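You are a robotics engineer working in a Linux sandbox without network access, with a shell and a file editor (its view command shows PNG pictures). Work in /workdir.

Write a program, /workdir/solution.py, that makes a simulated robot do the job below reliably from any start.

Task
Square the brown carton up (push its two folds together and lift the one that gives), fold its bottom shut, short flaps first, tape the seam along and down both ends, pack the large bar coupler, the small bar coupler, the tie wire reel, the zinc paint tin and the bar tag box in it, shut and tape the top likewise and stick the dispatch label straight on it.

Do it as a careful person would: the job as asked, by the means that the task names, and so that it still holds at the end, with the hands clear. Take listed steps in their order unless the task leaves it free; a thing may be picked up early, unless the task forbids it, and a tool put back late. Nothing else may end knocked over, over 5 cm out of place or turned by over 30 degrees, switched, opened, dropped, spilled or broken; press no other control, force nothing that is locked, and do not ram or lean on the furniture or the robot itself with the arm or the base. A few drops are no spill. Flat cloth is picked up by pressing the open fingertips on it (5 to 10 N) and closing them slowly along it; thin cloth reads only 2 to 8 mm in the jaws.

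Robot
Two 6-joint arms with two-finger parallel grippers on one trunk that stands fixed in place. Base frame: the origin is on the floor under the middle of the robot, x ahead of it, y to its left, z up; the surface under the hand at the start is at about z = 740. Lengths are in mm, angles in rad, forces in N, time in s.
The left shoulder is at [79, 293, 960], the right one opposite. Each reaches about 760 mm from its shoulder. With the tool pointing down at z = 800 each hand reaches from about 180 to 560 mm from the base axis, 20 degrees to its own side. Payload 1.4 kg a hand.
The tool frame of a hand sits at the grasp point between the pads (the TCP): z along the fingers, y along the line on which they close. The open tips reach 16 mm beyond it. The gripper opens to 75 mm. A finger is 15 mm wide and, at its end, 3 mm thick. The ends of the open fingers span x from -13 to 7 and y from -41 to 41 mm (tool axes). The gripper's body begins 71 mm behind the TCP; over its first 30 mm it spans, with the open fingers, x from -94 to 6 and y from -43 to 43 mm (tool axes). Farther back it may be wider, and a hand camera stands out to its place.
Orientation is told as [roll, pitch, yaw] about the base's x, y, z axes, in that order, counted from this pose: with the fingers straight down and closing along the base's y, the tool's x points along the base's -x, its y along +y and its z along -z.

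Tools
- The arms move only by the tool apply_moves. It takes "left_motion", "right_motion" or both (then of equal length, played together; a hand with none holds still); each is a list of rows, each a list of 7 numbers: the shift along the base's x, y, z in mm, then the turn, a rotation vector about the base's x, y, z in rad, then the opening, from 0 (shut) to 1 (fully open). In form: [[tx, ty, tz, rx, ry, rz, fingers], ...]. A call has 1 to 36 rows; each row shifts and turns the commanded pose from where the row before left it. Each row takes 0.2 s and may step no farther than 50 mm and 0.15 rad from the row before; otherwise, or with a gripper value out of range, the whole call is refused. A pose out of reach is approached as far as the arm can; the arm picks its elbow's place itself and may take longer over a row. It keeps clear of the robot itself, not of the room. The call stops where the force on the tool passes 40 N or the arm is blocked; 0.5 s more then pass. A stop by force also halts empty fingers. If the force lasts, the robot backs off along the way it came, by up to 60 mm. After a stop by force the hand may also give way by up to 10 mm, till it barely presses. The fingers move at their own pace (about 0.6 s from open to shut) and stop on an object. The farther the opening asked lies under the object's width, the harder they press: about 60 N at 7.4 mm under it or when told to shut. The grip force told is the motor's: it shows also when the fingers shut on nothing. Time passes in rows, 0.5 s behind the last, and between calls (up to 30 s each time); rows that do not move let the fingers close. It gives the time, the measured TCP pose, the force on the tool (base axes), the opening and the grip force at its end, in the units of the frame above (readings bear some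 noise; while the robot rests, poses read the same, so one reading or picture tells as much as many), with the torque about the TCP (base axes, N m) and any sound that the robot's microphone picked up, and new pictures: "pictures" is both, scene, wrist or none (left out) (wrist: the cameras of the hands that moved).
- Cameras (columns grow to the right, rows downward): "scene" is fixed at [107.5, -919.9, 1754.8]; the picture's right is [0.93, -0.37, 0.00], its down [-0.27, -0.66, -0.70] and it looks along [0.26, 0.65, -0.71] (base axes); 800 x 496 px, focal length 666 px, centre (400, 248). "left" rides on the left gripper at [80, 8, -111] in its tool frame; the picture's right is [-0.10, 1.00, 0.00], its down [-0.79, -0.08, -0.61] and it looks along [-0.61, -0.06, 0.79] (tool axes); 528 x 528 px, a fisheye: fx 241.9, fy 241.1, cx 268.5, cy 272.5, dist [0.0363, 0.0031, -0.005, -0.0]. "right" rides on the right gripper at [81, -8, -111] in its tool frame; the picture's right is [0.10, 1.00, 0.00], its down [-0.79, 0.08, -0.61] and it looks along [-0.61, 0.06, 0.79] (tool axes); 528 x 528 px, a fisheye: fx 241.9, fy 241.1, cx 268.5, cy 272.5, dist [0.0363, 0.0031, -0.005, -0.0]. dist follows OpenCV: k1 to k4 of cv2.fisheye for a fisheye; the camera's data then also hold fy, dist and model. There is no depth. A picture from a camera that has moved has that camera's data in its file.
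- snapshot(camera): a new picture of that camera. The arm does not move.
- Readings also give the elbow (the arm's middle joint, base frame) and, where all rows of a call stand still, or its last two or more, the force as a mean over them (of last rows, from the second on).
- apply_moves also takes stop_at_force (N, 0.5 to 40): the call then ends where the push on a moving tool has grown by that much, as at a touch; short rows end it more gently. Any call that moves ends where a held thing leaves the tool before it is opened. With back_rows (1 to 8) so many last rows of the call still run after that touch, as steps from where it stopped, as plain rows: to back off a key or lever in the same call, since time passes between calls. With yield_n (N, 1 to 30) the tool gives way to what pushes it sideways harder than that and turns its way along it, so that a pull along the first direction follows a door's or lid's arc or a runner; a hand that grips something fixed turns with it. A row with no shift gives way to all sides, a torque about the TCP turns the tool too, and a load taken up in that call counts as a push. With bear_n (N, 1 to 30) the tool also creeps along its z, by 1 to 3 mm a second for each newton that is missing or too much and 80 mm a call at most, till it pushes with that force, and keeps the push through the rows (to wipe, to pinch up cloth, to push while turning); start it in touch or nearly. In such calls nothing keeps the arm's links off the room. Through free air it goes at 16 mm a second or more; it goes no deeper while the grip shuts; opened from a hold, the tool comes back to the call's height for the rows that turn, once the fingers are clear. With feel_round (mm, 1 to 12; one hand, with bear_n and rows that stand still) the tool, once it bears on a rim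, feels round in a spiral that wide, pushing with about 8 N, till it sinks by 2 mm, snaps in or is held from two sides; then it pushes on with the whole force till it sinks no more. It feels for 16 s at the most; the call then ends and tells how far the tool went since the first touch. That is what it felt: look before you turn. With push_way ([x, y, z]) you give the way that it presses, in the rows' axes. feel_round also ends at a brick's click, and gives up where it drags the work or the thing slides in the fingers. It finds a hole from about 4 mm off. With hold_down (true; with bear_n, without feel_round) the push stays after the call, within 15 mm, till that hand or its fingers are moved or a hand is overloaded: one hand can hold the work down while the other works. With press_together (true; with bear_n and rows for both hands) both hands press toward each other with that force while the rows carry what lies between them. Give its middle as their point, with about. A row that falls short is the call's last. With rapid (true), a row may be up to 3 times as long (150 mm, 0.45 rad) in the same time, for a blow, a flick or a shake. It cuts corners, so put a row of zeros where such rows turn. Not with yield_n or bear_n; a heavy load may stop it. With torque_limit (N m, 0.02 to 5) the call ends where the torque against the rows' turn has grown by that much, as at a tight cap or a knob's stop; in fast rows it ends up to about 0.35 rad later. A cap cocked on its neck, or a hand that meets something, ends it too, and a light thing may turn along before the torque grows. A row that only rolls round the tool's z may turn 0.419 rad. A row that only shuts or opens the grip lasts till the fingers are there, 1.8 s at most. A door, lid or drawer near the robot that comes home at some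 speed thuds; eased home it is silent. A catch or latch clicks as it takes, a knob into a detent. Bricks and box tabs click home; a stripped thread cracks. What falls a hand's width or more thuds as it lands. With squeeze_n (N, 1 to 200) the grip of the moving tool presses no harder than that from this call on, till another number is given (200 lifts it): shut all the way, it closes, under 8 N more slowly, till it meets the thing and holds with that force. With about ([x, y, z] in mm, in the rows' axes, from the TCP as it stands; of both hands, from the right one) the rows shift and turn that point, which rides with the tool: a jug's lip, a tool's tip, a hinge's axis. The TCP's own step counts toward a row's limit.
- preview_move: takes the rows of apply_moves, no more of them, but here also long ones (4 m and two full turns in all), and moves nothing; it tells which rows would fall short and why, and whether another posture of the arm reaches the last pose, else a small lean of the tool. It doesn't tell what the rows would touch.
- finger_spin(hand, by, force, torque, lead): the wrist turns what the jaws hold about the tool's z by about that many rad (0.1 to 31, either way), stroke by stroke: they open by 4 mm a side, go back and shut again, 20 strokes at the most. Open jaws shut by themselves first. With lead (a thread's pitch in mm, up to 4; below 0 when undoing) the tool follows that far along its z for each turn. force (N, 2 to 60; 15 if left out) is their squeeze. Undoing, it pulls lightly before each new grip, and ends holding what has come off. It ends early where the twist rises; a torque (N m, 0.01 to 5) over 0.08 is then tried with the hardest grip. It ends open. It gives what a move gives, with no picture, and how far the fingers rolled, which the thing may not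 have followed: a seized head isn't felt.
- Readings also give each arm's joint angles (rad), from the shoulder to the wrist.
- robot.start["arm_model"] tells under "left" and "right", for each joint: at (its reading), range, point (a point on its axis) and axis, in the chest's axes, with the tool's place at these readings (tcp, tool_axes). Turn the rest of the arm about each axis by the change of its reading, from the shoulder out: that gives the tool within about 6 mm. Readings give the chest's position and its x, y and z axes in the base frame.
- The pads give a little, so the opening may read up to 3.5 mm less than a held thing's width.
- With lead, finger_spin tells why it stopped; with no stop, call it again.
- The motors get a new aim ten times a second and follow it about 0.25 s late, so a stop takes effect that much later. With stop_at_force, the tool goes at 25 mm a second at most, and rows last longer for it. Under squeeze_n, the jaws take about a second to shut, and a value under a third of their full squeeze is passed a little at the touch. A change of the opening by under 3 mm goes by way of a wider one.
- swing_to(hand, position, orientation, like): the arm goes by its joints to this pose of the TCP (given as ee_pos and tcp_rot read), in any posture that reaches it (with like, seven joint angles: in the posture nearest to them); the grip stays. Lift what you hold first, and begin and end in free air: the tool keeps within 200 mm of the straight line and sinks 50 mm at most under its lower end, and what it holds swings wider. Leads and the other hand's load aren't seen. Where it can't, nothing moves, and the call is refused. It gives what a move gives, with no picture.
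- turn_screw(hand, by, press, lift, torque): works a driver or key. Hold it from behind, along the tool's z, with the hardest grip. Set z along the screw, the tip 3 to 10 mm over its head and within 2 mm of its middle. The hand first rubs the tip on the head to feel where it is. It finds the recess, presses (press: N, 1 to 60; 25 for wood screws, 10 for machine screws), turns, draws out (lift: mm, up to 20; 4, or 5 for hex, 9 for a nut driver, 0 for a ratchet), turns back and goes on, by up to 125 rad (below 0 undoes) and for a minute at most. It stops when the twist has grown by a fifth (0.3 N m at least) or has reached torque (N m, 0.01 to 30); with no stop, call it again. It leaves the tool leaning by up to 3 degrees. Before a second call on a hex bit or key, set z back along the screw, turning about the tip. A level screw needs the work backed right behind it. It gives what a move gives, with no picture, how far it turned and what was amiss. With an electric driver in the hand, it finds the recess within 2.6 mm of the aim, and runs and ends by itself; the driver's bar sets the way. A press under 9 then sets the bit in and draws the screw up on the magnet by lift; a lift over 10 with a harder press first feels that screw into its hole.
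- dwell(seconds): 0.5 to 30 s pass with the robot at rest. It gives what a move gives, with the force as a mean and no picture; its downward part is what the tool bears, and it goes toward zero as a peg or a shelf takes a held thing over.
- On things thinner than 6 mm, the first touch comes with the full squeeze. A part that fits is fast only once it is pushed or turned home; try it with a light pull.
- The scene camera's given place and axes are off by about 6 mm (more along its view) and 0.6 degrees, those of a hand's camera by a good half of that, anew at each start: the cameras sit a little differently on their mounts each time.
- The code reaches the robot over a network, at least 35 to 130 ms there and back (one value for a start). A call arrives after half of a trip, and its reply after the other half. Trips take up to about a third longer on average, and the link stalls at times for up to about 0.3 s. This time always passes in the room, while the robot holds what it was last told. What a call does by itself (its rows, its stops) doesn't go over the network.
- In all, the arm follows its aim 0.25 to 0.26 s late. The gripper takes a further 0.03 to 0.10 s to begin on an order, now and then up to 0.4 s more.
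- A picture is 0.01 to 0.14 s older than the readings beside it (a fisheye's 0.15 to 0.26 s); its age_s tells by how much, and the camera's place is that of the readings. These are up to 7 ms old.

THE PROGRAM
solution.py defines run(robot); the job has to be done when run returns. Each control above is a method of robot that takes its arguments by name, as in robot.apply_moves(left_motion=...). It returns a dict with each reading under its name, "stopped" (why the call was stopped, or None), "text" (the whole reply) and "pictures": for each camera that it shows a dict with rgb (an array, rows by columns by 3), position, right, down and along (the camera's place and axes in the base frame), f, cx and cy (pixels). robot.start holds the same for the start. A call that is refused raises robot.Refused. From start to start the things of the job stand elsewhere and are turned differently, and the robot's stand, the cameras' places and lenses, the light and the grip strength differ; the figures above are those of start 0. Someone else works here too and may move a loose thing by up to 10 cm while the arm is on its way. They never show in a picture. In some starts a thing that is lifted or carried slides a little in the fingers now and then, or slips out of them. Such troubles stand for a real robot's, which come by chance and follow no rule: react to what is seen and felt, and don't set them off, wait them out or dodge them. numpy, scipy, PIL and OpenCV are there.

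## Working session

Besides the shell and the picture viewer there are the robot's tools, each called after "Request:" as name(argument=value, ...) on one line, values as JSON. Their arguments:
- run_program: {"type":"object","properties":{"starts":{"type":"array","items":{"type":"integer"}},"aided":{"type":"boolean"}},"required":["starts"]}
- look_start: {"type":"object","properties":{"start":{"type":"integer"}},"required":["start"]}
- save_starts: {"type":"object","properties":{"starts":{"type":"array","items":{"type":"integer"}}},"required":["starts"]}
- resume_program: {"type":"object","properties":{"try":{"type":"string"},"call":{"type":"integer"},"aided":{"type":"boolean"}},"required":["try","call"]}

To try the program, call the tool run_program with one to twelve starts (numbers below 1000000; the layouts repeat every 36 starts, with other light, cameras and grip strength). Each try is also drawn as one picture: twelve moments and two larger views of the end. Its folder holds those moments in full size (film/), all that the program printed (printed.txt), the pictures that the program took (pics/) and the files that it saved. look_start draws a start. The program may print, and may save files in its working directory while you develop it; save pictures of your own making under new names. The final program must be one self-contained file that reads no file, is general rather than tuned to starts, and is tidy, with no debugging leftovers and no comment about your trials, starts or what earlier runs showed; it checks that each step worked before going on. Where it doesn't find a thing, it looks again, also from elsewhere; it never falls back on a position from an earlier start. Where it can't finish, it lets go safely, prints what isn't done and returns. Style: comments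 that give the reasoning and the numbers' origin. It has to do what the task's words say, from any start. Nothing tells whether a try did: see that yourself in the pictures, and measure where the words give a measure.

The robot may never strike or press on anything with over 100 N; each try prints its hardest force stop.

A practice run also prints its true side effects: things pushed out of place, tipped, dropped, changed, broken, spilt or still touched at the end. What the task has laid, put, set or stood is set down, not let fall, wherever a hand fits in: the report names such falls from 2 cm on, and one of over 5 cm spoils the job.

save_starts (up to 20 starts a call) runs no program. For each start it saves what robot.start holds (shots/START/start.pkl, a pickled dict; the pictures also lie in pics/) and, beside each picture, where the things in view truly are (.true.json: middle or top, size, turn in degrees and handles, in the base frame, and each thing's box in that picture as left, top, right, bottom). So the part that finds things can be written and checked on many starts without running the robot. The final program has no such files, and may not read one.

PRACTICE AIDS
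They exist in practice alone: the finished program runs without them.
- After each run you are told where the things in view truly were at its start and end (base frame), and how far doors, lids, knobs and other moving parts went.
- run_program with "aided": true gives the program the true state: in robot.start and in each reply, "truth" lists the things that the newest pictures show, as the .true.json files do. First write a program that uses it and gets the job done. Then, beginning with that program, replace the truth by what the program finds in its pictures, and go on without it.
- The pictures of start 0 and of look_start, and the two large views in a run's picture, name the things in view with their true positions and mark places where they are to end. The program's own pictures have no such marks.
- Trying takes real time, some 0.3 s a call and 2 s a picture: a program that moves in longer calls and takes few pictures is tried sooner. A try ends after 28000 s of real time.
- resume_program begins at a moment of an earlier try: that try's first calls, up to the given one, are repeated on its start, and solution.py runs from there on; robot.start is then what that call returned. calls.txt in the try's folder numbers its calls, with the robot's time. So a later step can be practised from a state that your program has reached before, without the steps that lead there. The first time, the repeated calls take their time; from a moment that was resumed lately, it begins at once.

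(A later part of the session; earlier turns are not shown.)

```bash
cd /workdir; ls; ls src dev; wc src/*.py
```

```text
dev
pics
runs
shots
solution.py
src
start0
tmp
dev:
b.py
cal1.py
cal2.py
cal3.py
cam.py
crop.py
drv.py
gun.py
kin.py
last.sh
lay.py
mk.sh
mont.py
off.py
p1.py
p10.py
p11.py
p12.py
p13.py
p14.py
p15.py
p16.py
p17.py
p18.py
p19.py
p2.py
p20.py
p21.py
p22.py
p23.py
p24.py
p25.py
p3.py
p4.py
p5.py
p6.py
p7.py
p8.py
p9.py
tail.py

src:
00_head.py
10_geometry.py
20_arm.py
30_things.py
40_motion.py
50_vision.py
55_calibrate.py
90_run.py
   28   175  1020 src/00_head.py
   89   266  2218 src/10_geometry.py
  216  1500 11220 src/20_arm.py
  131   777  5778 src/30_things.py
  323  1863 16849 src/40_motion.py
  241  1474 12932 src/50_vision.py
  145   872  7198 src/55_calibrate.py
   11    22   322 src/90_run.py
 1184  6949 57537 total
```

```bash
cd /workdir; cat src/00_head.py src/10_geometry.py src/20_arm.py
```

```text
"""Erect, tape, pack, shut and label the brown carton with two light arms.

The arms are soft and read their own poses badly, so the program

* first calibrates both arms and all cameras on the outline of the flat carton,
* keeps a model of everything on the bench, which it fits to new pictures before it touches a
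  thing and after each step, to see whether the step worked,
* asks for forces rather than positions wherever a hand presses on something.

Lengths are in mm, forces in N and torques in N m. Joint angles and rotation vectors are in rad,
all other angles in degrees. Sizes of the things and of the hand were measured in pictures.
"""
import itertools
import math
from dataclasses import dataclass, field, replace

import cv2
import numpy as np
from scipy.ndimage import gaussian_filter1d
from scipy.spatial.transform import Rotation

cv2.setNumThreads(1)

BENCH = 740.0  # height of the bench top, as the task gives it


class Setback(Exception):
    """A move or a step did not come out as it should."""
# ---------------------------------------------------------------------------------------------
# Geometry
# ---------------------------------------------------------------------------------------------

def vec(*values):
    return np.array(values, float)


ZERO, UP = vec(0, 0, 0), vec(0, 0, 1)
DOWNWARD = np.diag([-1.0, 1.0, -1.0])  # the tool's axes at roll = pitch = yaw = 0


def sin(degrees):
    return math.sin(math.radians(degrees))


def cos(degrees):
    return math.cos(math.radians(degrees))


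def norm(v):
    return np.linalg.norm(v, axis=-1)


def unit(v):
    return v / (norm(v)[..., None] + 1e-12)


def bearing(v):
    return math.degrees(math.atan2(v[1], v[0]))


def wrap(degrees, period=360):
    return (degrees + period / 2) % period - period / 2


def about(axis, radians):
    """Rotation matrices about the x (0), y (1) or z (2) axis, for one angle or for many."""
    i, j = (axis + 1) % 3, (axis + 2) % 3
    m = np.zeros(np.shape(radians) + (3, 3))
    m[..., axis, axis] = 1
    m[..., i, i] = m[..., j, j] = np.cos(radians)
    m[..., j, i] = np.sin(radians)
    m[..., i, j] = -m[..., j, i]
    return m


def rx(degrees):
    return about(0, math.radians(degrees))


def ry(degrees):
    return about(1, math.radians(degrees))


def rz(degrees):
    return about(2, math.radians(degrees))


def rotation(vector):
    return Rotation.from_rotvec(vector).as_matrix()


def turn_between(old, new):
    """The rotation vector, in base axes, that takes the axes `old` to `new`."""
    return Rotation.from_matrix(new @ np.swapaxes(old, -1, -2)).as_rotvec()


def pointing(heading, dip, roll=0.0):
    """Tool axes with the fingers `dip` below level; at roll 0 the camera hangs under the hand."""
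    return rz(heading) @ ry(dip - 90) @ DOWNWARD @ rz(roll)


@dataclass(frozen=True)
class Frame:
    origin: np.ndarray
    axes: np.ndarray

    def __call__(self, x, y, z):
        return self.origin + self.axes @ vec(x, y, z)

    def world(self, points):
        return self.origin + points @ self.axes.T

    def local(self, points):
        return (points - self.origin) @ self.axes

    def child(self, origin, axes=np.eye(3)):
        return Frame(self(*origin), self.axes @ axes)
# ---------------------------------------------------------------------------------------------
# The arms
# ---------------------------------------------------------------------------------------------

# Link lengths and joint ranges follow from robot.start["arm_model"].
UPPER_ARM, FOREARM, FOREARM_BEND, WRIST, HAND, CRANK = 264.0, 252.24, 0.2402, 74.0, 166.2, 44.1
JOINT_MIN = vec(-2.583, -1.535, FOREARM_BEND + 0.1, -1.535, 0.035, -2.059)
JOINT_MAX = vec(3.019, 2.059, 3.054, 1.535, 3.106, 2.059)
STIFFNESS = vec(80, 80, 80, 10, 10, 10)  # N m per rad between a joint's command and its reading
LINK_WEIGHTS = (14.4, 9.6, 4.6, 9.8)  # upper arm, forearm, wrist and hand; only their ratio counts
FLEX_SHARE = vec(0, 0.3, 0.6, 1, 0, 0)  # the thinner a link, the more it bends unseen per N m
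FULL_GAP = 75.0
TIP = vec(-1, 0, 16)  # the middle of the fingers' ends, in the tool frame

# What the readings do not show, and its likely size: six joint offsets, shift and tilt of the
# arm's foot, shift and tilt of the camera on the hand, and the links' flex (rad per N m).
FAULT_SPREAD = np.r_[[0.05] * 6, [8] * 3, [0.004] * 3, [2.5] * 3, [0.005] * 3, 0.0015]
USUAL_FAULTS = np.r_[np.zeros(18), 0.003]

# One finger as rows of balls: (z, thickness, radius, x of each ball), in the tool frame.
FINGER_ROWS = ((13, 3, 3.5, (-1,)), (5, 4, 4.5, (-8, 1)), (-5, 6, 5.5, (-16, -6, 4)),
               (-18, 12, 8, (-27, -12, 3)), (-34, 21, 11.5, (-41, -20, 0)),
               (-55, 30, 15, (-77, -53, -29, -5)))
FINGERS = np.array([(x, side * (thick - r), z, r, side) for z, thick, r, xs in FINGER_ROWS
                    for x in xs for side in (-1, 1)])
PAD_BALLS = 12  # so many of the first balls make up the pads, which are meant to touch things
# The rest of the hand: slide plate, crank, motor, camera rod and camera.
HAND_BODY = np.array([(x, y, -78, 15) for x in (-80, -56, -32, -8) for y in (-29, 29)]
                     + [(-80, 0, -76, 15), (-8, 0, -76, 15), (-78, 0, -95, 14)]
                     + [(-CRANK, 0, z, 31) for z in (-105, -135, -166)]
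                     + [(x, 0, -117, 9) for x in (-4, 16, 36, 56)] + [(85, 8, -117, 18)], float)
BOX_CORNERS = np.array(list(itertools.product((-1, 1), repeat=3)), float)


@dataclass(frozen=True)
class Aim:
    """Where the point `at` of the tool is to be, and what the hand is to exert there."""
    point: np.ndarray
    axes: np.ndarray
    gap: float = 0.0
    force: np.ndarray = field(default_factory=ZERO.copy)
    at: np.ndarray = field(default_factory=TIP.copy)
    torque: np.ndarray = field(default_factory=ZERO.copy)

    @property
    def tool(self):
        return Frame(self.point - self.axes @ self.at, self.axes)

    def but(self, **changes):
        return replace(self, **changes)

    def shifted(self, step):
        return self.but(point=self.point + step)

    def eased(self):
        return self.but(force=ZERO, torque=ZERO)

    def back(self, distance):
        """The same pose drawn back along the fingers, without force."""
        return self.eased().shifted(-distance * self.axes[:, 2])

    def toward(self, goal, shares):
        """Aims on the straight way to `goal`."""
        start, turn = self.tool(*goal.at), turn_between(self.axes, goal.axes)
        return [goal.but(point=start + s * (goal.point - start),
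                         axes=rotation(s * turn) @ self.axes,
                         force=self.force + s * (goal.force - self.force),
                         torque=self.torque + s * (goal.torque - self.torque)) for s in shares]


@dataclass(frozen=True)
class Load:
    """A thing in a hand: its frame and the balls that cover it, both in the tool frame."""
    name: str
    frame: Frame
    balls: np.ndarray
    weight: float
    centre: np.ndarray


class Posture:
    """The links of an arm at joint angles `q` (one row of six for each posture)."""

    def __init__(self, side, q):
        column, pitch = about(2, -side * q[:, 0]), q[:, 1] + q[:, 2]
        self.foot = np.broadcast_to(vec(60, 300 * side, 960), (len(q), 3))
        self.shoulder = self.foot + 20 * column[..., 0]
        self.elbow = self.shoulder + UPPER_ARM * (column @ about(1, q[:, 1]))[..., 2]
        self.wrist = self.elbow + FOREARM * (column @ about(1, pitch - FOREARM_BEND))[..., 2]
        self.forearm_root = self.elbow - 60 * (column @ about(1, pitch))[..., 0]
        self.wrist_axes = column @ about(1, pitch + q[:, 3])
        self.knuckle = self.wrist + WRIST * self.wrist_axes[..., 2]
        self.axes = (self.wrist_axes @ about(0, -side * (q[:, 4] - math.pi / 2))
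                     @ about(2, -side * q[:, 5]))
        self.tcp = self.knuckle + self.axes @ vec(CRANK, 0, HAND)
        self.pivots = np.stack([self.foot, self.shoulder, self.elbow, self.wrist,
                                self.knuckle, self.knuckle], 1)
        self.hinges = np.stack([-side * column[..., 2]] + [column[..., 1]] * 3
                               + [-side * self.wrist_axes[..., 0], -side * self.axes[..., 2]], 1)

    def torques(self, points, forces, torques=ZERO):
        """The joint torques with which the arm exerts these forces at these points."""
        moments = np.cross(points[:, None] - self.pivots, forces[..., None, :]) / 1000
        return ((moments + torques[..., None, :]) * self.hinges).sum(-1)

    def own_weight(self):
        """The joint torques that hold the arm itself up."""
        middles = ((self.shoulder + self.elbow) / 2, (self.elbow + self.wrist) / 2,
                   0.2 * self.wrist + 0.8 * self.knuckle, self.knuckle + 56 * self.axes[..., 2])
        return sum(self.torques(middle, weight * UP) * (np.arange(6) <= last)
                   for middle, weight, last in zip(middles, LINK_WEIGHTS, (1, 2, 3, 5)))


class Arm:
    """One arm. All poses and joint angles are true ones unless they are called `read`."""

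    def __init__(self, name):
        self.name = name
        self.side = 1 if name == "left" else -1
        self.faults = USUAL_FAULTS.copy()
        self.aim = None  # what it was last asked for
        self.sent = None  # the command that the robot holds for it, in read coordinates
        self.adrift = False  # a stop has reset that command, so it is known only roughly
        self.effort = np.zeros(6)  # joint torques asked for beyond the arm's own weight
        self.trim = np.zeros(6)  # what is added to the command to make up for friction
        self.read = np.zeros(6)
        self.gap = FULL_GAP
        self.load = None

    def inverse(self, tcp, axes):
        """Joint angles for many poses, and how far (rad) each keeps from the joints' ends."""
        knuckle = tcp - axes @ vec(CRANK, 0, HAND) - vec(60, 300 * self.side, 960)
        azimuth = np.arctan2(knuckle[:, 1], knuckle[:, 0])
        local = about(2, -azimuth) @ axes
        pitch = (np.arctan2(local[:, 0, 2], local[:, 2, 2]) + 0.8) % (2 * math.pi) - 0.8
        lean = -np.arcsin(np.clip(local[:, 1, 2], -1, 1))
        local = about(0, -lean) @ about(1, -pitch) @ local
        roll = np.arctan2(local[:, 1, 0], local[:, 0, 0])
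        out = norm(knuckle[:, :2]) - 20 - WRIST * np.sin(pitch)
        up = knuckle[:, 2] - WRIST * np.cos(pitch)
        stretch = (out ** 2 + up ** 2 - UPPER_ARM ** 2 - FOREARM ** 2) / (2 * UPPER_ARM * FOREARM)
        bend = np.arccos(np.clip(stretch, -1, 1))
        lift = np.arctan2(out, up) - np.arctan2(FOREARM * np.sin(bend),
                                                UPPER_ARM + FOREARM * np.cos(bend))
        elbow = bend + FOREARM_BEND
        q = np.stack([-self.side * azimuth, lift, elbow, pitch - lift - elbow,
                      math.pi / 2 - self.side * lean, -self.side * roll], 1)
        return q, np.minimum(q - JOINT_MIN, JOINT_MAX - q).min(1) - np.maximum(stretch - 1, 0)

    def footing(self, faults=None):
        """The frame in which the ideal arm stands: shifted and tilted about its foot."""
        faults = self.faults if faults is None else faults
        foot, tilt = vec(60, 300 * self.side, 960), rotation(faults[9:12])
        return Frame(foot + faults[6:9] - tilt @ foot, tilt)

    def solve(self, aims):
        footing = self.footing()
        axes = np.array([aim.axes for aim in aims])
        tcp = np.array([aim.point - aim.axes @ aim.at for aim in aims])
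        return self.inverse(footing.local(tcp), footing.axes.T @ axes)

    def efforts(self, q, aims):
        """The joint torques that carry the load and exert what the aims ask for."""
        posture = Posture(self.side, q)
        effort = posture.torques(*(np.array([getattr(aim, part) for aim in aims])
                                   for part in ("point", "force", "torque")))
        if self.load:
            effort += posture.torques(posture.tcp + posture.axes @ self.load.centre,
                                      self.load.weight * UP)
        return effort

    def strain(self, q, effort):
        return -FLEX_SHARE * (Posture(self.side, q).own_weight() + effort)

    def commands(self, q, effort):
        """Read joint angles to command so that the soft arm gets to `q` and exerts `effort`."""
        return q - self.faults[:6] - self.faults[18] * self.strain(q, effort) + effort / STIFFNESS

    def true_joints(self, read=None, effort=None, faults=None):
        read = self.read[None] if read is None else read
        effort = self.effort[None] if effort is None else effort
        faults = self.faults if faults is None else faults
        return read + faults[:6] + faults[18] * self.strain(read, effort)

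    def tools(self, q, faults=None):
        posture, footing = Posture(self.side, q), self.footing(faults)
        return [footing.child(tcp, axes) for tcp, axes in zip(posture.tcp, posture.axes)]

    @property
    def tool(self):
        """Where the tool is now."""
        return self.tools(self.true_joints())[0]

    @property
    def lag(self):
        """How far the point that was last aimed with is from its aim."""
        return self.tool(*self.aim.at) - self.aim.point

    def balls(self, q, gaps):
        """Balls (x, y, z, radius) that cover the hand with its load, and the arm's links."""
        posture, footing = Posture(self.side, q), self.footing()
        parts = [FINGERS[:, :4], HAND_BODY * vec(1, self.side, 1, 1)]
        hand = np.tile(np.vstack(parts + ([self.load.balls] if self.load else [])), (len(q), 1, 1))
        hand[:, :len(FINGERS), 1] += np.reshape(gaps, (-1, 1)) / 2 * FINGERS[:, 4]
        hand[..., :3] = posture.tcp[:, None] + hand[..., :3] @ np.swapaxes(posture.axes, 1, 2)
        outward = -posture.wrist_axes[..., 0]
        links = [(posture.shoulder + s * (posture.elbow - posture.shoulder), 46)
                 for s in (0, 0.2, 0.4, 0.6, 0.8, 1)]
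        links += [(posture.forearm_root + s * (posture.wrist - posture.forearm_root), 38)
                  for s in (0, 0.2, 0.4, 0.6, 0.8, 1)]
        links += [((posture.wrist + posture.knuckle) / 2 + 30 * outward, 38),
                  (posture.knuckle + 48 * outward, 36)]
        links = np.stack([np.c_[centre, np.full(len(q), r)] for centre, r in links], 1)
        for group in (hand, links):
            group[..., :3] = footing.world(group[..., :3])
        return hand, links
```

```bash
cd /workdir; cat src/30_things.py src/40_motion.py
```

```text
# ---------------------------------------------------------------------------------------------
# The things on the bench
# ---------------------------------------------------------------------------------------------

@dataclass(frozen=True)
class Prism:
    """A convex outline (anticlockwise, in the frame's x and y) drawn out to +-`half` along z."""
    name: str
    frame: Frame
    outline: np.ndarray
    half: float

    @property
    def extent(self):
        return np.r_[np.abs(self.outline).max(0), self.half]

    def distance(self, points):
        """From the points to the box, or for a round outline the cylinder, that holds it."""
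        local = self.frame.local(points)
        if len(self.outline) > 8:
            beyond = np.stack([norm(local[..., :2]), np.abs(local[..., 2])], -1) - self.extent[1:]
        else:
            beyond = np.abs(local) - self.extent
        return norm(np.maximum(beyond, 0)) + np.minimum(beyond.max(-1), 0)


def block(name, frame, size):
    corners = np.array([(1, 1), (-1, 1), (-1, -1), (1, -1)]) * vec(*size[:2]) / 2
    return Prism(name, frame, corners, size[2] / 2)


def rod(name, frame, diameter, length, sides=20):
    angles = np.arange(sides) * 2 * math.pi / sides
    return Prism(name, frame, diameter / 2 * np.c_[np.cos(angles), np.sin(angles)], length / 2)


LARGE, SMALL, REEL, TIN, TAGS = ("large bar coupler", "small bar coupler", "tie wire reel",
                                 "zinc paint tin", "bar tag box")
GUN, LABEL, FEEDER = "tape gun", "dispatch label", "label feeder"
# Length, width and height. A thing's own x runs along its length.
SIZES = {LARGE: (60, 37, 32), SMALL: (50, 30, 26), REEL: (56, 56, 30), TIN: (52, 52, 40),
         TAGS: (75, 45, 30), FEEDER: (118, 120, 75), LABEL: (114, 76, 0.4)}
GOODS = (TAGS, LARGE, SMALL, TIN, REEL)
# The gun lies on its side. Its frame is in the middle of the handle, with x toward the nose.
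GUN_HEIGHT = 58.0
ROLLER, ROLLER_RADIUS = vec(235, -34, 0), 12.0
TAPE_ROLL = vec(128, 25.5, 0)
LABEL_LEAD = 26.0  # the label's middle lies so far before the feeder's; 24 mm of it stand free
# The robot's own beam and mast.
TRUNK = (block("trunk", Frame(vec(35, 0, 823), np.eye(3)), (250, 900, 60)),
         rod("trunk", Frame(vec(-59, 0, 1300), np.eye(3)), 70, 900))


@dataclass(frozen=True)
class Thing:
    name: str
    x: float
    y: float
    yaw: float
    foot: float = BENCH

    @property
    def frame(self):
        height = GUN_HEIGHT if self.name == GUN else SIZES[self.name][2]
        return Frame(vec(self.x, self.y, self.foot + height / 2), rz(self.yaw))

    def prisms(self, frame=None):
        name, frame = self.name, frame or self.frame
        if name == GUN:
            return [block(name, frame, (128, 22, 30)),
                    rod(name, frame.child(TAPE_ROLL), 108, 50),
                    rod(name, frame.child(ROLLER), 2 * ROLLER_RADIUS, 54),
                    block(name, frame.child((205, -14, 0)), (70, 30, 50))]
        length, width, height = SIZES[name]
        if name in (LARGE, SMALL):  # hexagonal bars lying on a flat
            return [rod(name, frame.child(ZERO, rz(90) @ rx(90)), width, length, 6)]
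        if name in (REEL, TIN):
            return [rod(name, frame, width, height)]
        return [block(name, frame, SIZES[name])]


LENGTH, WIDTH, CARD, FLAP = 240.0, 170.0, 3.5, 86.0  # inside sizes, card thickness, flap depth
LONG_RIM, SHORT_RIM = 50.5, 47.0  # from the walls' middle to the long and short flaps' creases
SIDES = ("left", "right", "near", "far")
OPEN, SHUT = (0.0,) * 4, (90.0,) * 4


@dataclass(frozen=True)
class Carton:
    """The carton. Its frame is in the middle of the four walls: x to the far long wall, y to the
    left end and z out of the upper mouth. When it is `lying`, that mouth faces the robot and the
    far wall is on top. `corner` is 2 degrees when it is flat and 90 when it is square."""
    x: float
    y: float
    yaw: float
    lying: bool = True
    corner: float = 2.0
    upper: tuple = OPEN  # how far the flaps are folded in, in the order of SIDES
    lower: tuple = OPEN
    name = "carton"

    @property
    def frame(self):
        if self.lying:
            height = CARD + WIDTH / 2 * sin(self.corner)
        else:
            height = LONG_RIM + max(CARD / 2, FLAP * cos(min(self.lower[2:])))
        return Frame(vec(self.x, self.y, BENCH + height), rz(self.yaw) @ ry(-90 * self.lying))

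    def wall(self, side):
        """The frame in the middle of a wall: x out of the carton, y along the wall, z as ours."""
        across = vec(sin(self.corner), -cos(self.corner), 0)
        middle, heading = {"left": (vec(0, LENGTH / 2, 0), self.corner),
                           "right": (vec(0, -LENGTH / 2, 0), self.corner + 180),
                           "near": (-WIDTH / 2 * across, 180), "far": (WIDTH / 2 * across, 0)}[side]
        return self.frame.child(middle, rz(heading)).child((CARD / 2, 0, 0))

    def flap(self, side, angle, end=1):
        """The frame in the middle of a flap's crease: x out of its outer face, z to its edge."""
        rim = SHORT_RIM if side in SIDES[:2] else LONG_RIM
        return self.wall(side).child((0, 0, end * rim), rx(90 - 90 * end) @ ry(-angle))

    def prisms(self):
        parts = []
        for i, side in enumerate(SIDES):
            span, rim = (WIDTH, SHORT_RIM) if i < 2 else (LENGTH, LONG_RIM)
            parts.append(block(f"carton {side} wall", self.wall(side), (CARD, span, 2 * rim)))
            for end, word, angles in ((1, "upper", self.upper), (-1, "lower", self.lower)):
                middle = self.flap(side, angles[i], end).child((0, 0, FLAP / 2))
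                parts.append(block(f"carton {word} {side} flap", middle, (CARD, span - 6, FLAP)))
        return parts
# ---------------------------------------------------------------------------------------------
# Moving
# ---------------------------------------------------------------------------------------------

ROW_TIME, ROWS_PER_CALL = 0.2, 36
ROW_SHIFT, ROW_TURN = 45.0, 0.135  # nine tenths of what apply_moves allows in one row
FAR = 80.0  # clearances beyond this are all alike
ROBOT_BERTH = 15.0  # the robot refuses poses that come near itself, so keep further from it


class Halted(Setback):
    """The robot ended a call early."""


class Rig:
    """The robot and what is known of the things around it."""

    def __init__(self, robot):
        self.robot = robot
        self.arms = self.left, self.right = Arm("left"), Arm("right")
        self.things = {}  # by name; a thing that is in a hand is that arm's load instead
        self.fixtures = []  # other shapes to keep clear of
        self.random = np.random.default_rng(0)
        self.heard = []
        self.scene_faults = np.zeros(6)  # shift and tilt of the scene camera, in its own axes
        self.casts = {}  # each camera's colour cast
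        self.take(robot.start)
        for arm in self.arms:
            self.reset(arm, arm.gap)

    @property
    def carton(self):
        return self.things[Carton.name]

    def note(self, thing):
        self.things[thing.name] = thing
        return thing

    def other(self, arm):
        return self.right if arm is self.left else self.left

    def take(self, reply):
        """Take over the readings of a reply."""
        for arm in self.arms:
            axes = Rotation.from_euler("xyz", reply[arm.name + "_tcp_rot"]).as_matrix() @ DOWNWARD
            arm.read = arm.inverse(vec(*reply[arm.name + "_ee_pos"])[None], axes[None])[0][0]
            arm.gap = float(reply[arm.name + "_finger_gap"])
        if reply.get("heard"):
            self.heard.append(str(reply["heard"]))

    def reset(self, arm, gap):
        """The robot's command for this arm is where the arm stands."""
        arm.sent, arm.effort, arm.trim = arm.read, np.zeros(6), np.zeros(6)
        arm.aim = Aim(arm.tool(*TIP), arm.tool.axes, min(gap, FULL_GAP))

    # -- clearance ------------------------------------------------------------------------------

    def obstacles(self, ignore=()):
        shapes = [prism for thing in self.things.values() for prism in thing.prisms()]
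        return [shape for shape in shapes + self.fixtures if not shape.name.startswith(ignore)]

    def gauge(self, arm, ignore=(), touch=(), beside=True):
        """A function of joint angles and gaps that tells how much room the arm has there.

        Shapes whose names begin as in `ignore` do not count, those in `touch` (and the "bench")
        do not count for the pads. `beside` is the other arm's aim; True takes it where it is and
        False leaves it out."""
        shapes = [(shape, 0) for shape in self.obstacles(ignore)]
        shapes += [(shape, ROBOT_BERTH) for shape in TRUNK]
        bounds = [shape.frame.world(BOX_CORNERS * shape.extent) for shape, _ in shapes]
        other = self.other(arm)
        if beside:
            aim = other.aim if beside is True else beside
            others = np.concatenate(other.balls(other.solve([aim])[0], aim.gap), 1)[0]
            others = others[others[:, 3] > 7]

        def between(first, second):
            """The least distance between two sets of balls, for each posture."""
            a, b = first[..., :3] - vec(400, 0, 900), second[..., :3] - vec(400, 0, 900)
            squares = ((a ** 2).sum(-1)[..., None] + (b ** 2).sum(-1)[..., None, :]
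                       - 2 * a @ np.swapaxes(b, -1, -2))
            apart = np.sqrt(np.maximum(squares, 0)) - first[..., 3:] - second[..., None, :, 3]
            return apart.min((1, 2))

        def room(q, gaps):
            hand, links = arm.balls(q, np.maximum(gaps, arm.gap) if arm.load else gaps)
            balls = np.concatenate([hand, links[:, 3:]], 1)
            pads = np.arange(balls.shape[1]) < PAD_BALLS
            pads[len(FINGERS) + len(HAND_BODY):hand.shape[1]] = True  # the load touches, too
            free = balls[..., 2] - balls[..., 3] - BENCH
            if "bench" in touch:
                free[:, pads] = FAR
            low, high = balls[..., :3] - balls[..., 3:] - FAR, balls[..., :3] + balls[..., 3:] + FAR
            for (shape, berth), corners in zip(shapes, bounds):
                near = ((high > corners.min(0)) & (low < corners.max(0))).all(-1)
                if shape.name.startswith(touch):
                    near[:, pads] = False
                if near.any():
                    some = balls[near]
                    free[near] = np.minimum(free[near],
                                            shape.distance(some[:, :3]) - some[:, 3] - berth)
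            stout = balls[0, :, 3] > 7
            own = between(hand[:, stout[:hand.shape[1]]], links[:, :10]) - ROBOT_BERTH
            free = np.where(own > 0, free.min(1), np.minimum(free.min(1), own))
            if beside:
                free = np.minimum(free, between(balls[:, stout], others) - ROBOT_BERTH)
            return free
        return room

    def rate(self, arm, ways, enough=20.0, **rules):
        """For each way (a list of aims) the least room on it, up to `enough`. Nearness to the
        joints' ends counts alike: 0.1 rad is worth 10 mm."""
        aims = [aim for way in ways for aim in way]
        q, _ = arm.solve(aims)
        command = arm.commands(q, arm.efforts(q, aims))
        spare = np.minimum(command - JOINT_MIN, JOINT_MAX - command).min(1)
        spare = np.minimum(spare, arm.solve(aims)[1] + 0.05)
        starts = np.cumsum([0] + [len(way) for way in ways[:-1]])
        scores = np.minimum(100 * spare - 1000 * np.maximum(0.03 - spare, 0), enough)
        reachable = np.minimum.reduceat(scores, starts) > 0
        check = np.flatnonzero(np.repeat(reachable, [len(way) for way in ways]))
        gaps, room = np.array([aim.gap for aim in aims]), self.gauge(arm, **rules)
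        for chunk in np.array_split(check, len(check) // 300 + 1):
            if len(chunk):
                scores[chunk] = np.minimum(scores[chunk], room(q[chunk], gaps[chunk]))
        return np.minimum.reduceat(scores, starts) - 100 * ~reachable

    def best(self, arm, make, choices, cost=None, least=0.0, **rules):
        """The choice for which make(*choice) is the roomiest way, less its cost (in mm)."""
        choices = list(choices)
        scores = self.rate(arm, [make(*choice) for choice in choices], **rules)
        costs = np.array([cost(*choice) if cost else 0 for choice in choices])
        if scores.max() < least:
            raise Setback(f"the {arm.name} hand has no room ({scores.max():.0f} mm at best)")
        return choices[int(np.argmax(np.where(scores >= least, scores - costs, -np.inf)))]

    # -- playing rows ---------------------------------------------------------------------------

    def play(self, tracks, **options):
        """Send tracks {arm: (joint angles, efforts, gaps)} of equal length as rows."""
        commands = {arm: np.vstack([arm.sent, arm.commands(q, effort) + arm.trim])
                    for arm, (q, effort, _) in tracks.items()}
        # Cut up any step that would be too long for one row.
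        parts = 1
        for arm, command in commands.items():
            posture = Posture(arm.side, command)
            parts = np.maximum(parts, np.ceil(np.maximum(
                norm(np.diff(posture.tcp, axis=0)) / (ROW_SHIFT + 2),
                norm(turn_between(posture.axes[:-1], posture.axes[1:])) / (ROW_TURN + 0.005))))
        times = np.r_[0, np.concatenate([i + np.arange(1, n + 1) / n for i, n in enumerate(parts)])]
        steps = np.ceil(times[1:]).astype(int) - 1
        rows = {}
        for arm, command in commands.items():
            fine = np.stack([np.interp(times, np.arange(len(command)), c) for c in command.T], 1)
            posture = Posture(arm.side, fine)
            rows[arm] = np.c_[np.diff(posture.tcp, axis=0),
                              turn_between(posture.axes[:-1], posture.axes[1:]),
                              np.clip(tracks[arm][2][steps] / FULL_GAP, 0, 1)]
        for chunk in np.array_split(np.arange(len(steps)), math.ceil(len(steps) / ROWS_PER_CALL)):
            self.send({arm: rows[arm][chunk] for arm in rows}, **options)
        for arm, command in commands.items():
            arm.sent, arm.effort = command[-1], tracks[arm][1][-1]

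    def send(self, rows, **options):
        motions = {arm.name + "_motion": np.round(part, 6).tolist() for arm, part in rows.items()}
        try:
            reply = self.robot.apply_moves(**motions, **options)
            trouble = reply["stopped"] or next(
                (f"{key}: {reply[key]}" for key in reply if "out of reach" in key), None)
            self.take(reply)
        except self.robot.Refused as refusal:
            trouble = f"refused: {refusal}"
        if trouble:  # this sets the commands of both hands back to where they are
            for arm in self.arms:
                holding = arm.load or (arm.aim.gap == 0 and arm.gap < 8)
                self.reset(arm, 0.0 if holding else arm.gap)
                arm.adrift = True
            raise Halted(trouble)

    def move(self, ways, speed=80.0, **options):
        """Lead the hands along straight lines through their aims, {arm: aims}, in step."""
        last = {arm: arm.aim for arm in ways}
        samples = {arm: [] for arm in ways}
        for i in range(max(map(len, ways.values()))):
            goals = {arm: way[min(i, len(way) - 1)] for arm, way in ways.items()}
            # A turn counts as the way of a point 120 mm out, a change of force as the 5 mm
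            # per N by which the arm gives.
            length = max(max(norm(goal.point - last[arm].tool(*goal.at)),
                             120 * norm(turn_between(last[arm].axes, goal.axes)),
                             5 * norm(goal.force - last[arm].force)) for arm, goal in goals.items())
            count = max(1, math.ceil(length / (speed * ROW_TIME)))
            for arm, goal in goals.items():
                samples[arm] += last[arm].toward(goal, np.arange(1, count + 1) / count)
            last = goals
        tracks = {}
        for arm, aims in samples.items():
            q, spare = arm.solve(aims)
            if spare.min() < -0.1:
                raise Setback(f"the {arm.name} hand cannot reach")
            tracks[arm] = q, arm.efforts(q, aims), np.array([aim.gap for aim in aims])
        self.play(tracks, **options)
        for arm in ways:
            arm.aim = last[arm]

    def grip(self, arm, gap, **options):
        """Work the fingers alone; such a row lasts until they are there."""
        self.send({arm: np.array([[0] * 6 + [gap / FULL_GAP]] * 2)}, **options)
        arm.aim = arm.aim.but(gap=gap)

    def settle(self, *arms, within=1.5):
        """In free air, add to the commands what friction has kept the joints from doing."""
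        for _ in range(2):
            late = [arm for arm in arms if norm(arm.lag) > within]
            if not late:
                return
            for arm in late:
                missing = arm.solve([arm.aim])[0][0] - arm.true_joints()[0]
                arm.trim = np.clip(arm.trim + 0.8 * missing, -0.04, 0.04)
            self.move({arm: [arm.aim] for arm in late})

    # -- free travel ----------------------------------------------------------------------------

    def route(self, arm, goal, berth, **rules):
        """Corner postures of a free way to `goal`: two random trees, then cut short."""
        ends = arm.solve([arm.aim, goal])[0]
        gap, room = max(arm.aim.gap, goal.gap), self.gauge(arm, **rules)
        tight = np.minimum(room(ends, gap), berth) - 1.5

        def free(a, b):
            """Near a tight end the way need only be as roomy as that end."""
            q = np.linspace(a, b, int(np.abs(b - a) @ vec(25, 25, 20, 12, 9, 5)) + 2)
            need = (tight + 30 * norm(q[:, None] - ends)).min(1)
            return (room(q, gap) >= np.minimum(need, berth)).all()

        if free(*ends):
            return ends
        slack = vec(0.5, 0.7, 0.7, 0.8, 0.6, 0.6)
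        low = np.maximum(ends.min(0) - slack, JOINT_MIN + arm.faults[:6] + 0.1)
        high = np.minimum(ends.max(0) + slack, JOINT_MAX + arm.faults[:6] - 0.1)
        trees = [[[ends[0]]], [[ends[1]]]]  # each tree is a list of ways from its root
        for turn in range(900):
            tree, facing = trees[turn % 2], trees[1 - turn % 2]
            target = self.random.uniform(low, high)
            way = min(tree, key=lambda w: norm(w[-1] - target))
            new = way[-1] + unit(target - way[-1]) * min(norm(target - way[-1]),
                                                         self.random.uniform(0.1, 0.7))
            if not free(way[-1], new):
                continue
            tree.append(way + [new])
            rest = min(facing, key=lambda w: norm(w[-1] - new))
            if free(new, rest[-1]):
                corners = (way + [new] + rest[::-1])[::1 - 2 * (turn % 2)]
                break
        else:
            raise Setback(f"the {arm.name} arm finds no free way")
        for _ in range(25):
            i, j = sorted(self.random.choice(len(corners) - 1, 2, replace=False))
            a, b = (corners[k] + self.random.random() * (corners[k + 1] - corners[k])
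                    for k in (i, j))
            if free(a, b):
                corners = corners[:i + 1] + [a, b] + corners[j + 1:]
        return np.array(corners)

    def travel(self, goals, berth=25.0, pace=1.0, ignore=()):
        """Bring the hands to their goals, {arm: aim}, through free air: together if they then
        keep apart, else one after the other."""
        if len(goals) == 2:
            try:
                routes = {arm: self.route(arm, goal, berth, ignore=ignore, beside=False)
                          for arm, goal in goals.items()}
                tracks = self.paced(routes, pace)
                left, right = (np.concatenate(arm.balls(tracks[arm], FULL_GAP), 1)
                               for arm in self.arms)
                apart = (norm(left[:, :, None, :3] - right[:, None, :, :3])
                         - left[:, :, None, 3] - right[:, None, :, 3]).min((1, 2))
                if apart.min() >= min(berth + ROBOT_BERTH, apart[0] - 2, apart[-1] - 2):
                    return self.follow(tracks, goals)
            except Setback:
                pass
            first = max(goals, key=lambda arm: self.rate(arm, [[goals[arm]]], enough=FAR)[0])
            for arm in (first, self.other(first)):
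                self.travel({arm: goals[arm]}, berth, pace, ignore)
            return None
        routes = {arm: self.route(arm, goal, berth, ignore=ignore) for arm, goal in goals.items()}
        return self.follow(self.paced(routes, pace), goals)

    @staticmethod
    def paced(routes, pace):
        """The routes cut into equally many rows, with a gentle start and end."""
        fine, clocks = {}, {}
        for arm, corners in routes.items():
            fine[arm] = np.vstack([np.linspace(a, b, 12) for a, b in zip(corners, corners[1:])])
            posture = Posture(arm.side, fine[arm])
            clocks[arm] = np.r_[0, np.cumsum(1e-6 + np.maximum.reduce([
                norm(np.diff(posture.tcp, axis=0)) / ROW_SHIFT,
                norm(turn_between(posture.axes[:-1], posture.axes[1:])) / ROW_TURN,
                np.abs(np.diff(fine[arm], axis=0)).max(1) / 0.2]))]
        count = math.ceil(max(clock[-1] for clock in clocks.values()) / pace)
        shares = np.r_[np.arange(count) + 0.6, count] / count
        return {arm: np.stack([np.interp(shares * clock[-1], clock, q) for q in fine[arm].T], 1)
                for arm, clock in clocks.items()}

    def follow(self, tracks, goals):
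        for arm in tracks:
            arm.trim = np.zeros(6)
        self.play({arm: (q, arm.efforts(q, [goals[arm].eased()] * len(q)),
                         np.full(len(q), goals[arm].gap)) for arm, q in tracks.items()})
        for arm, goal in goals.items():
            arm.aim = goal.eased()
            if arm.adrift:
                self.anchor(arm)

    def anchor(self, arm):
        """Rows are relative, so after a stop tell the robot the command outright."""
        posture = Posture(arm.side, arm.sent[None])
        angles = Rotation.from_matrix(posture.axes[0] @ DOWNWARD).as_euler("xyz")
        try:
            self.take(self.robot.swing_to(hand=arm.name, position=posture.tcp[0].tolist(),
                                          orientation=angles.tolist(),
                                          like=np.insert(arm.sent, 2, 0).tolist()))
            arm.adrift = False
        except self.robot.Refused:
            pass
```

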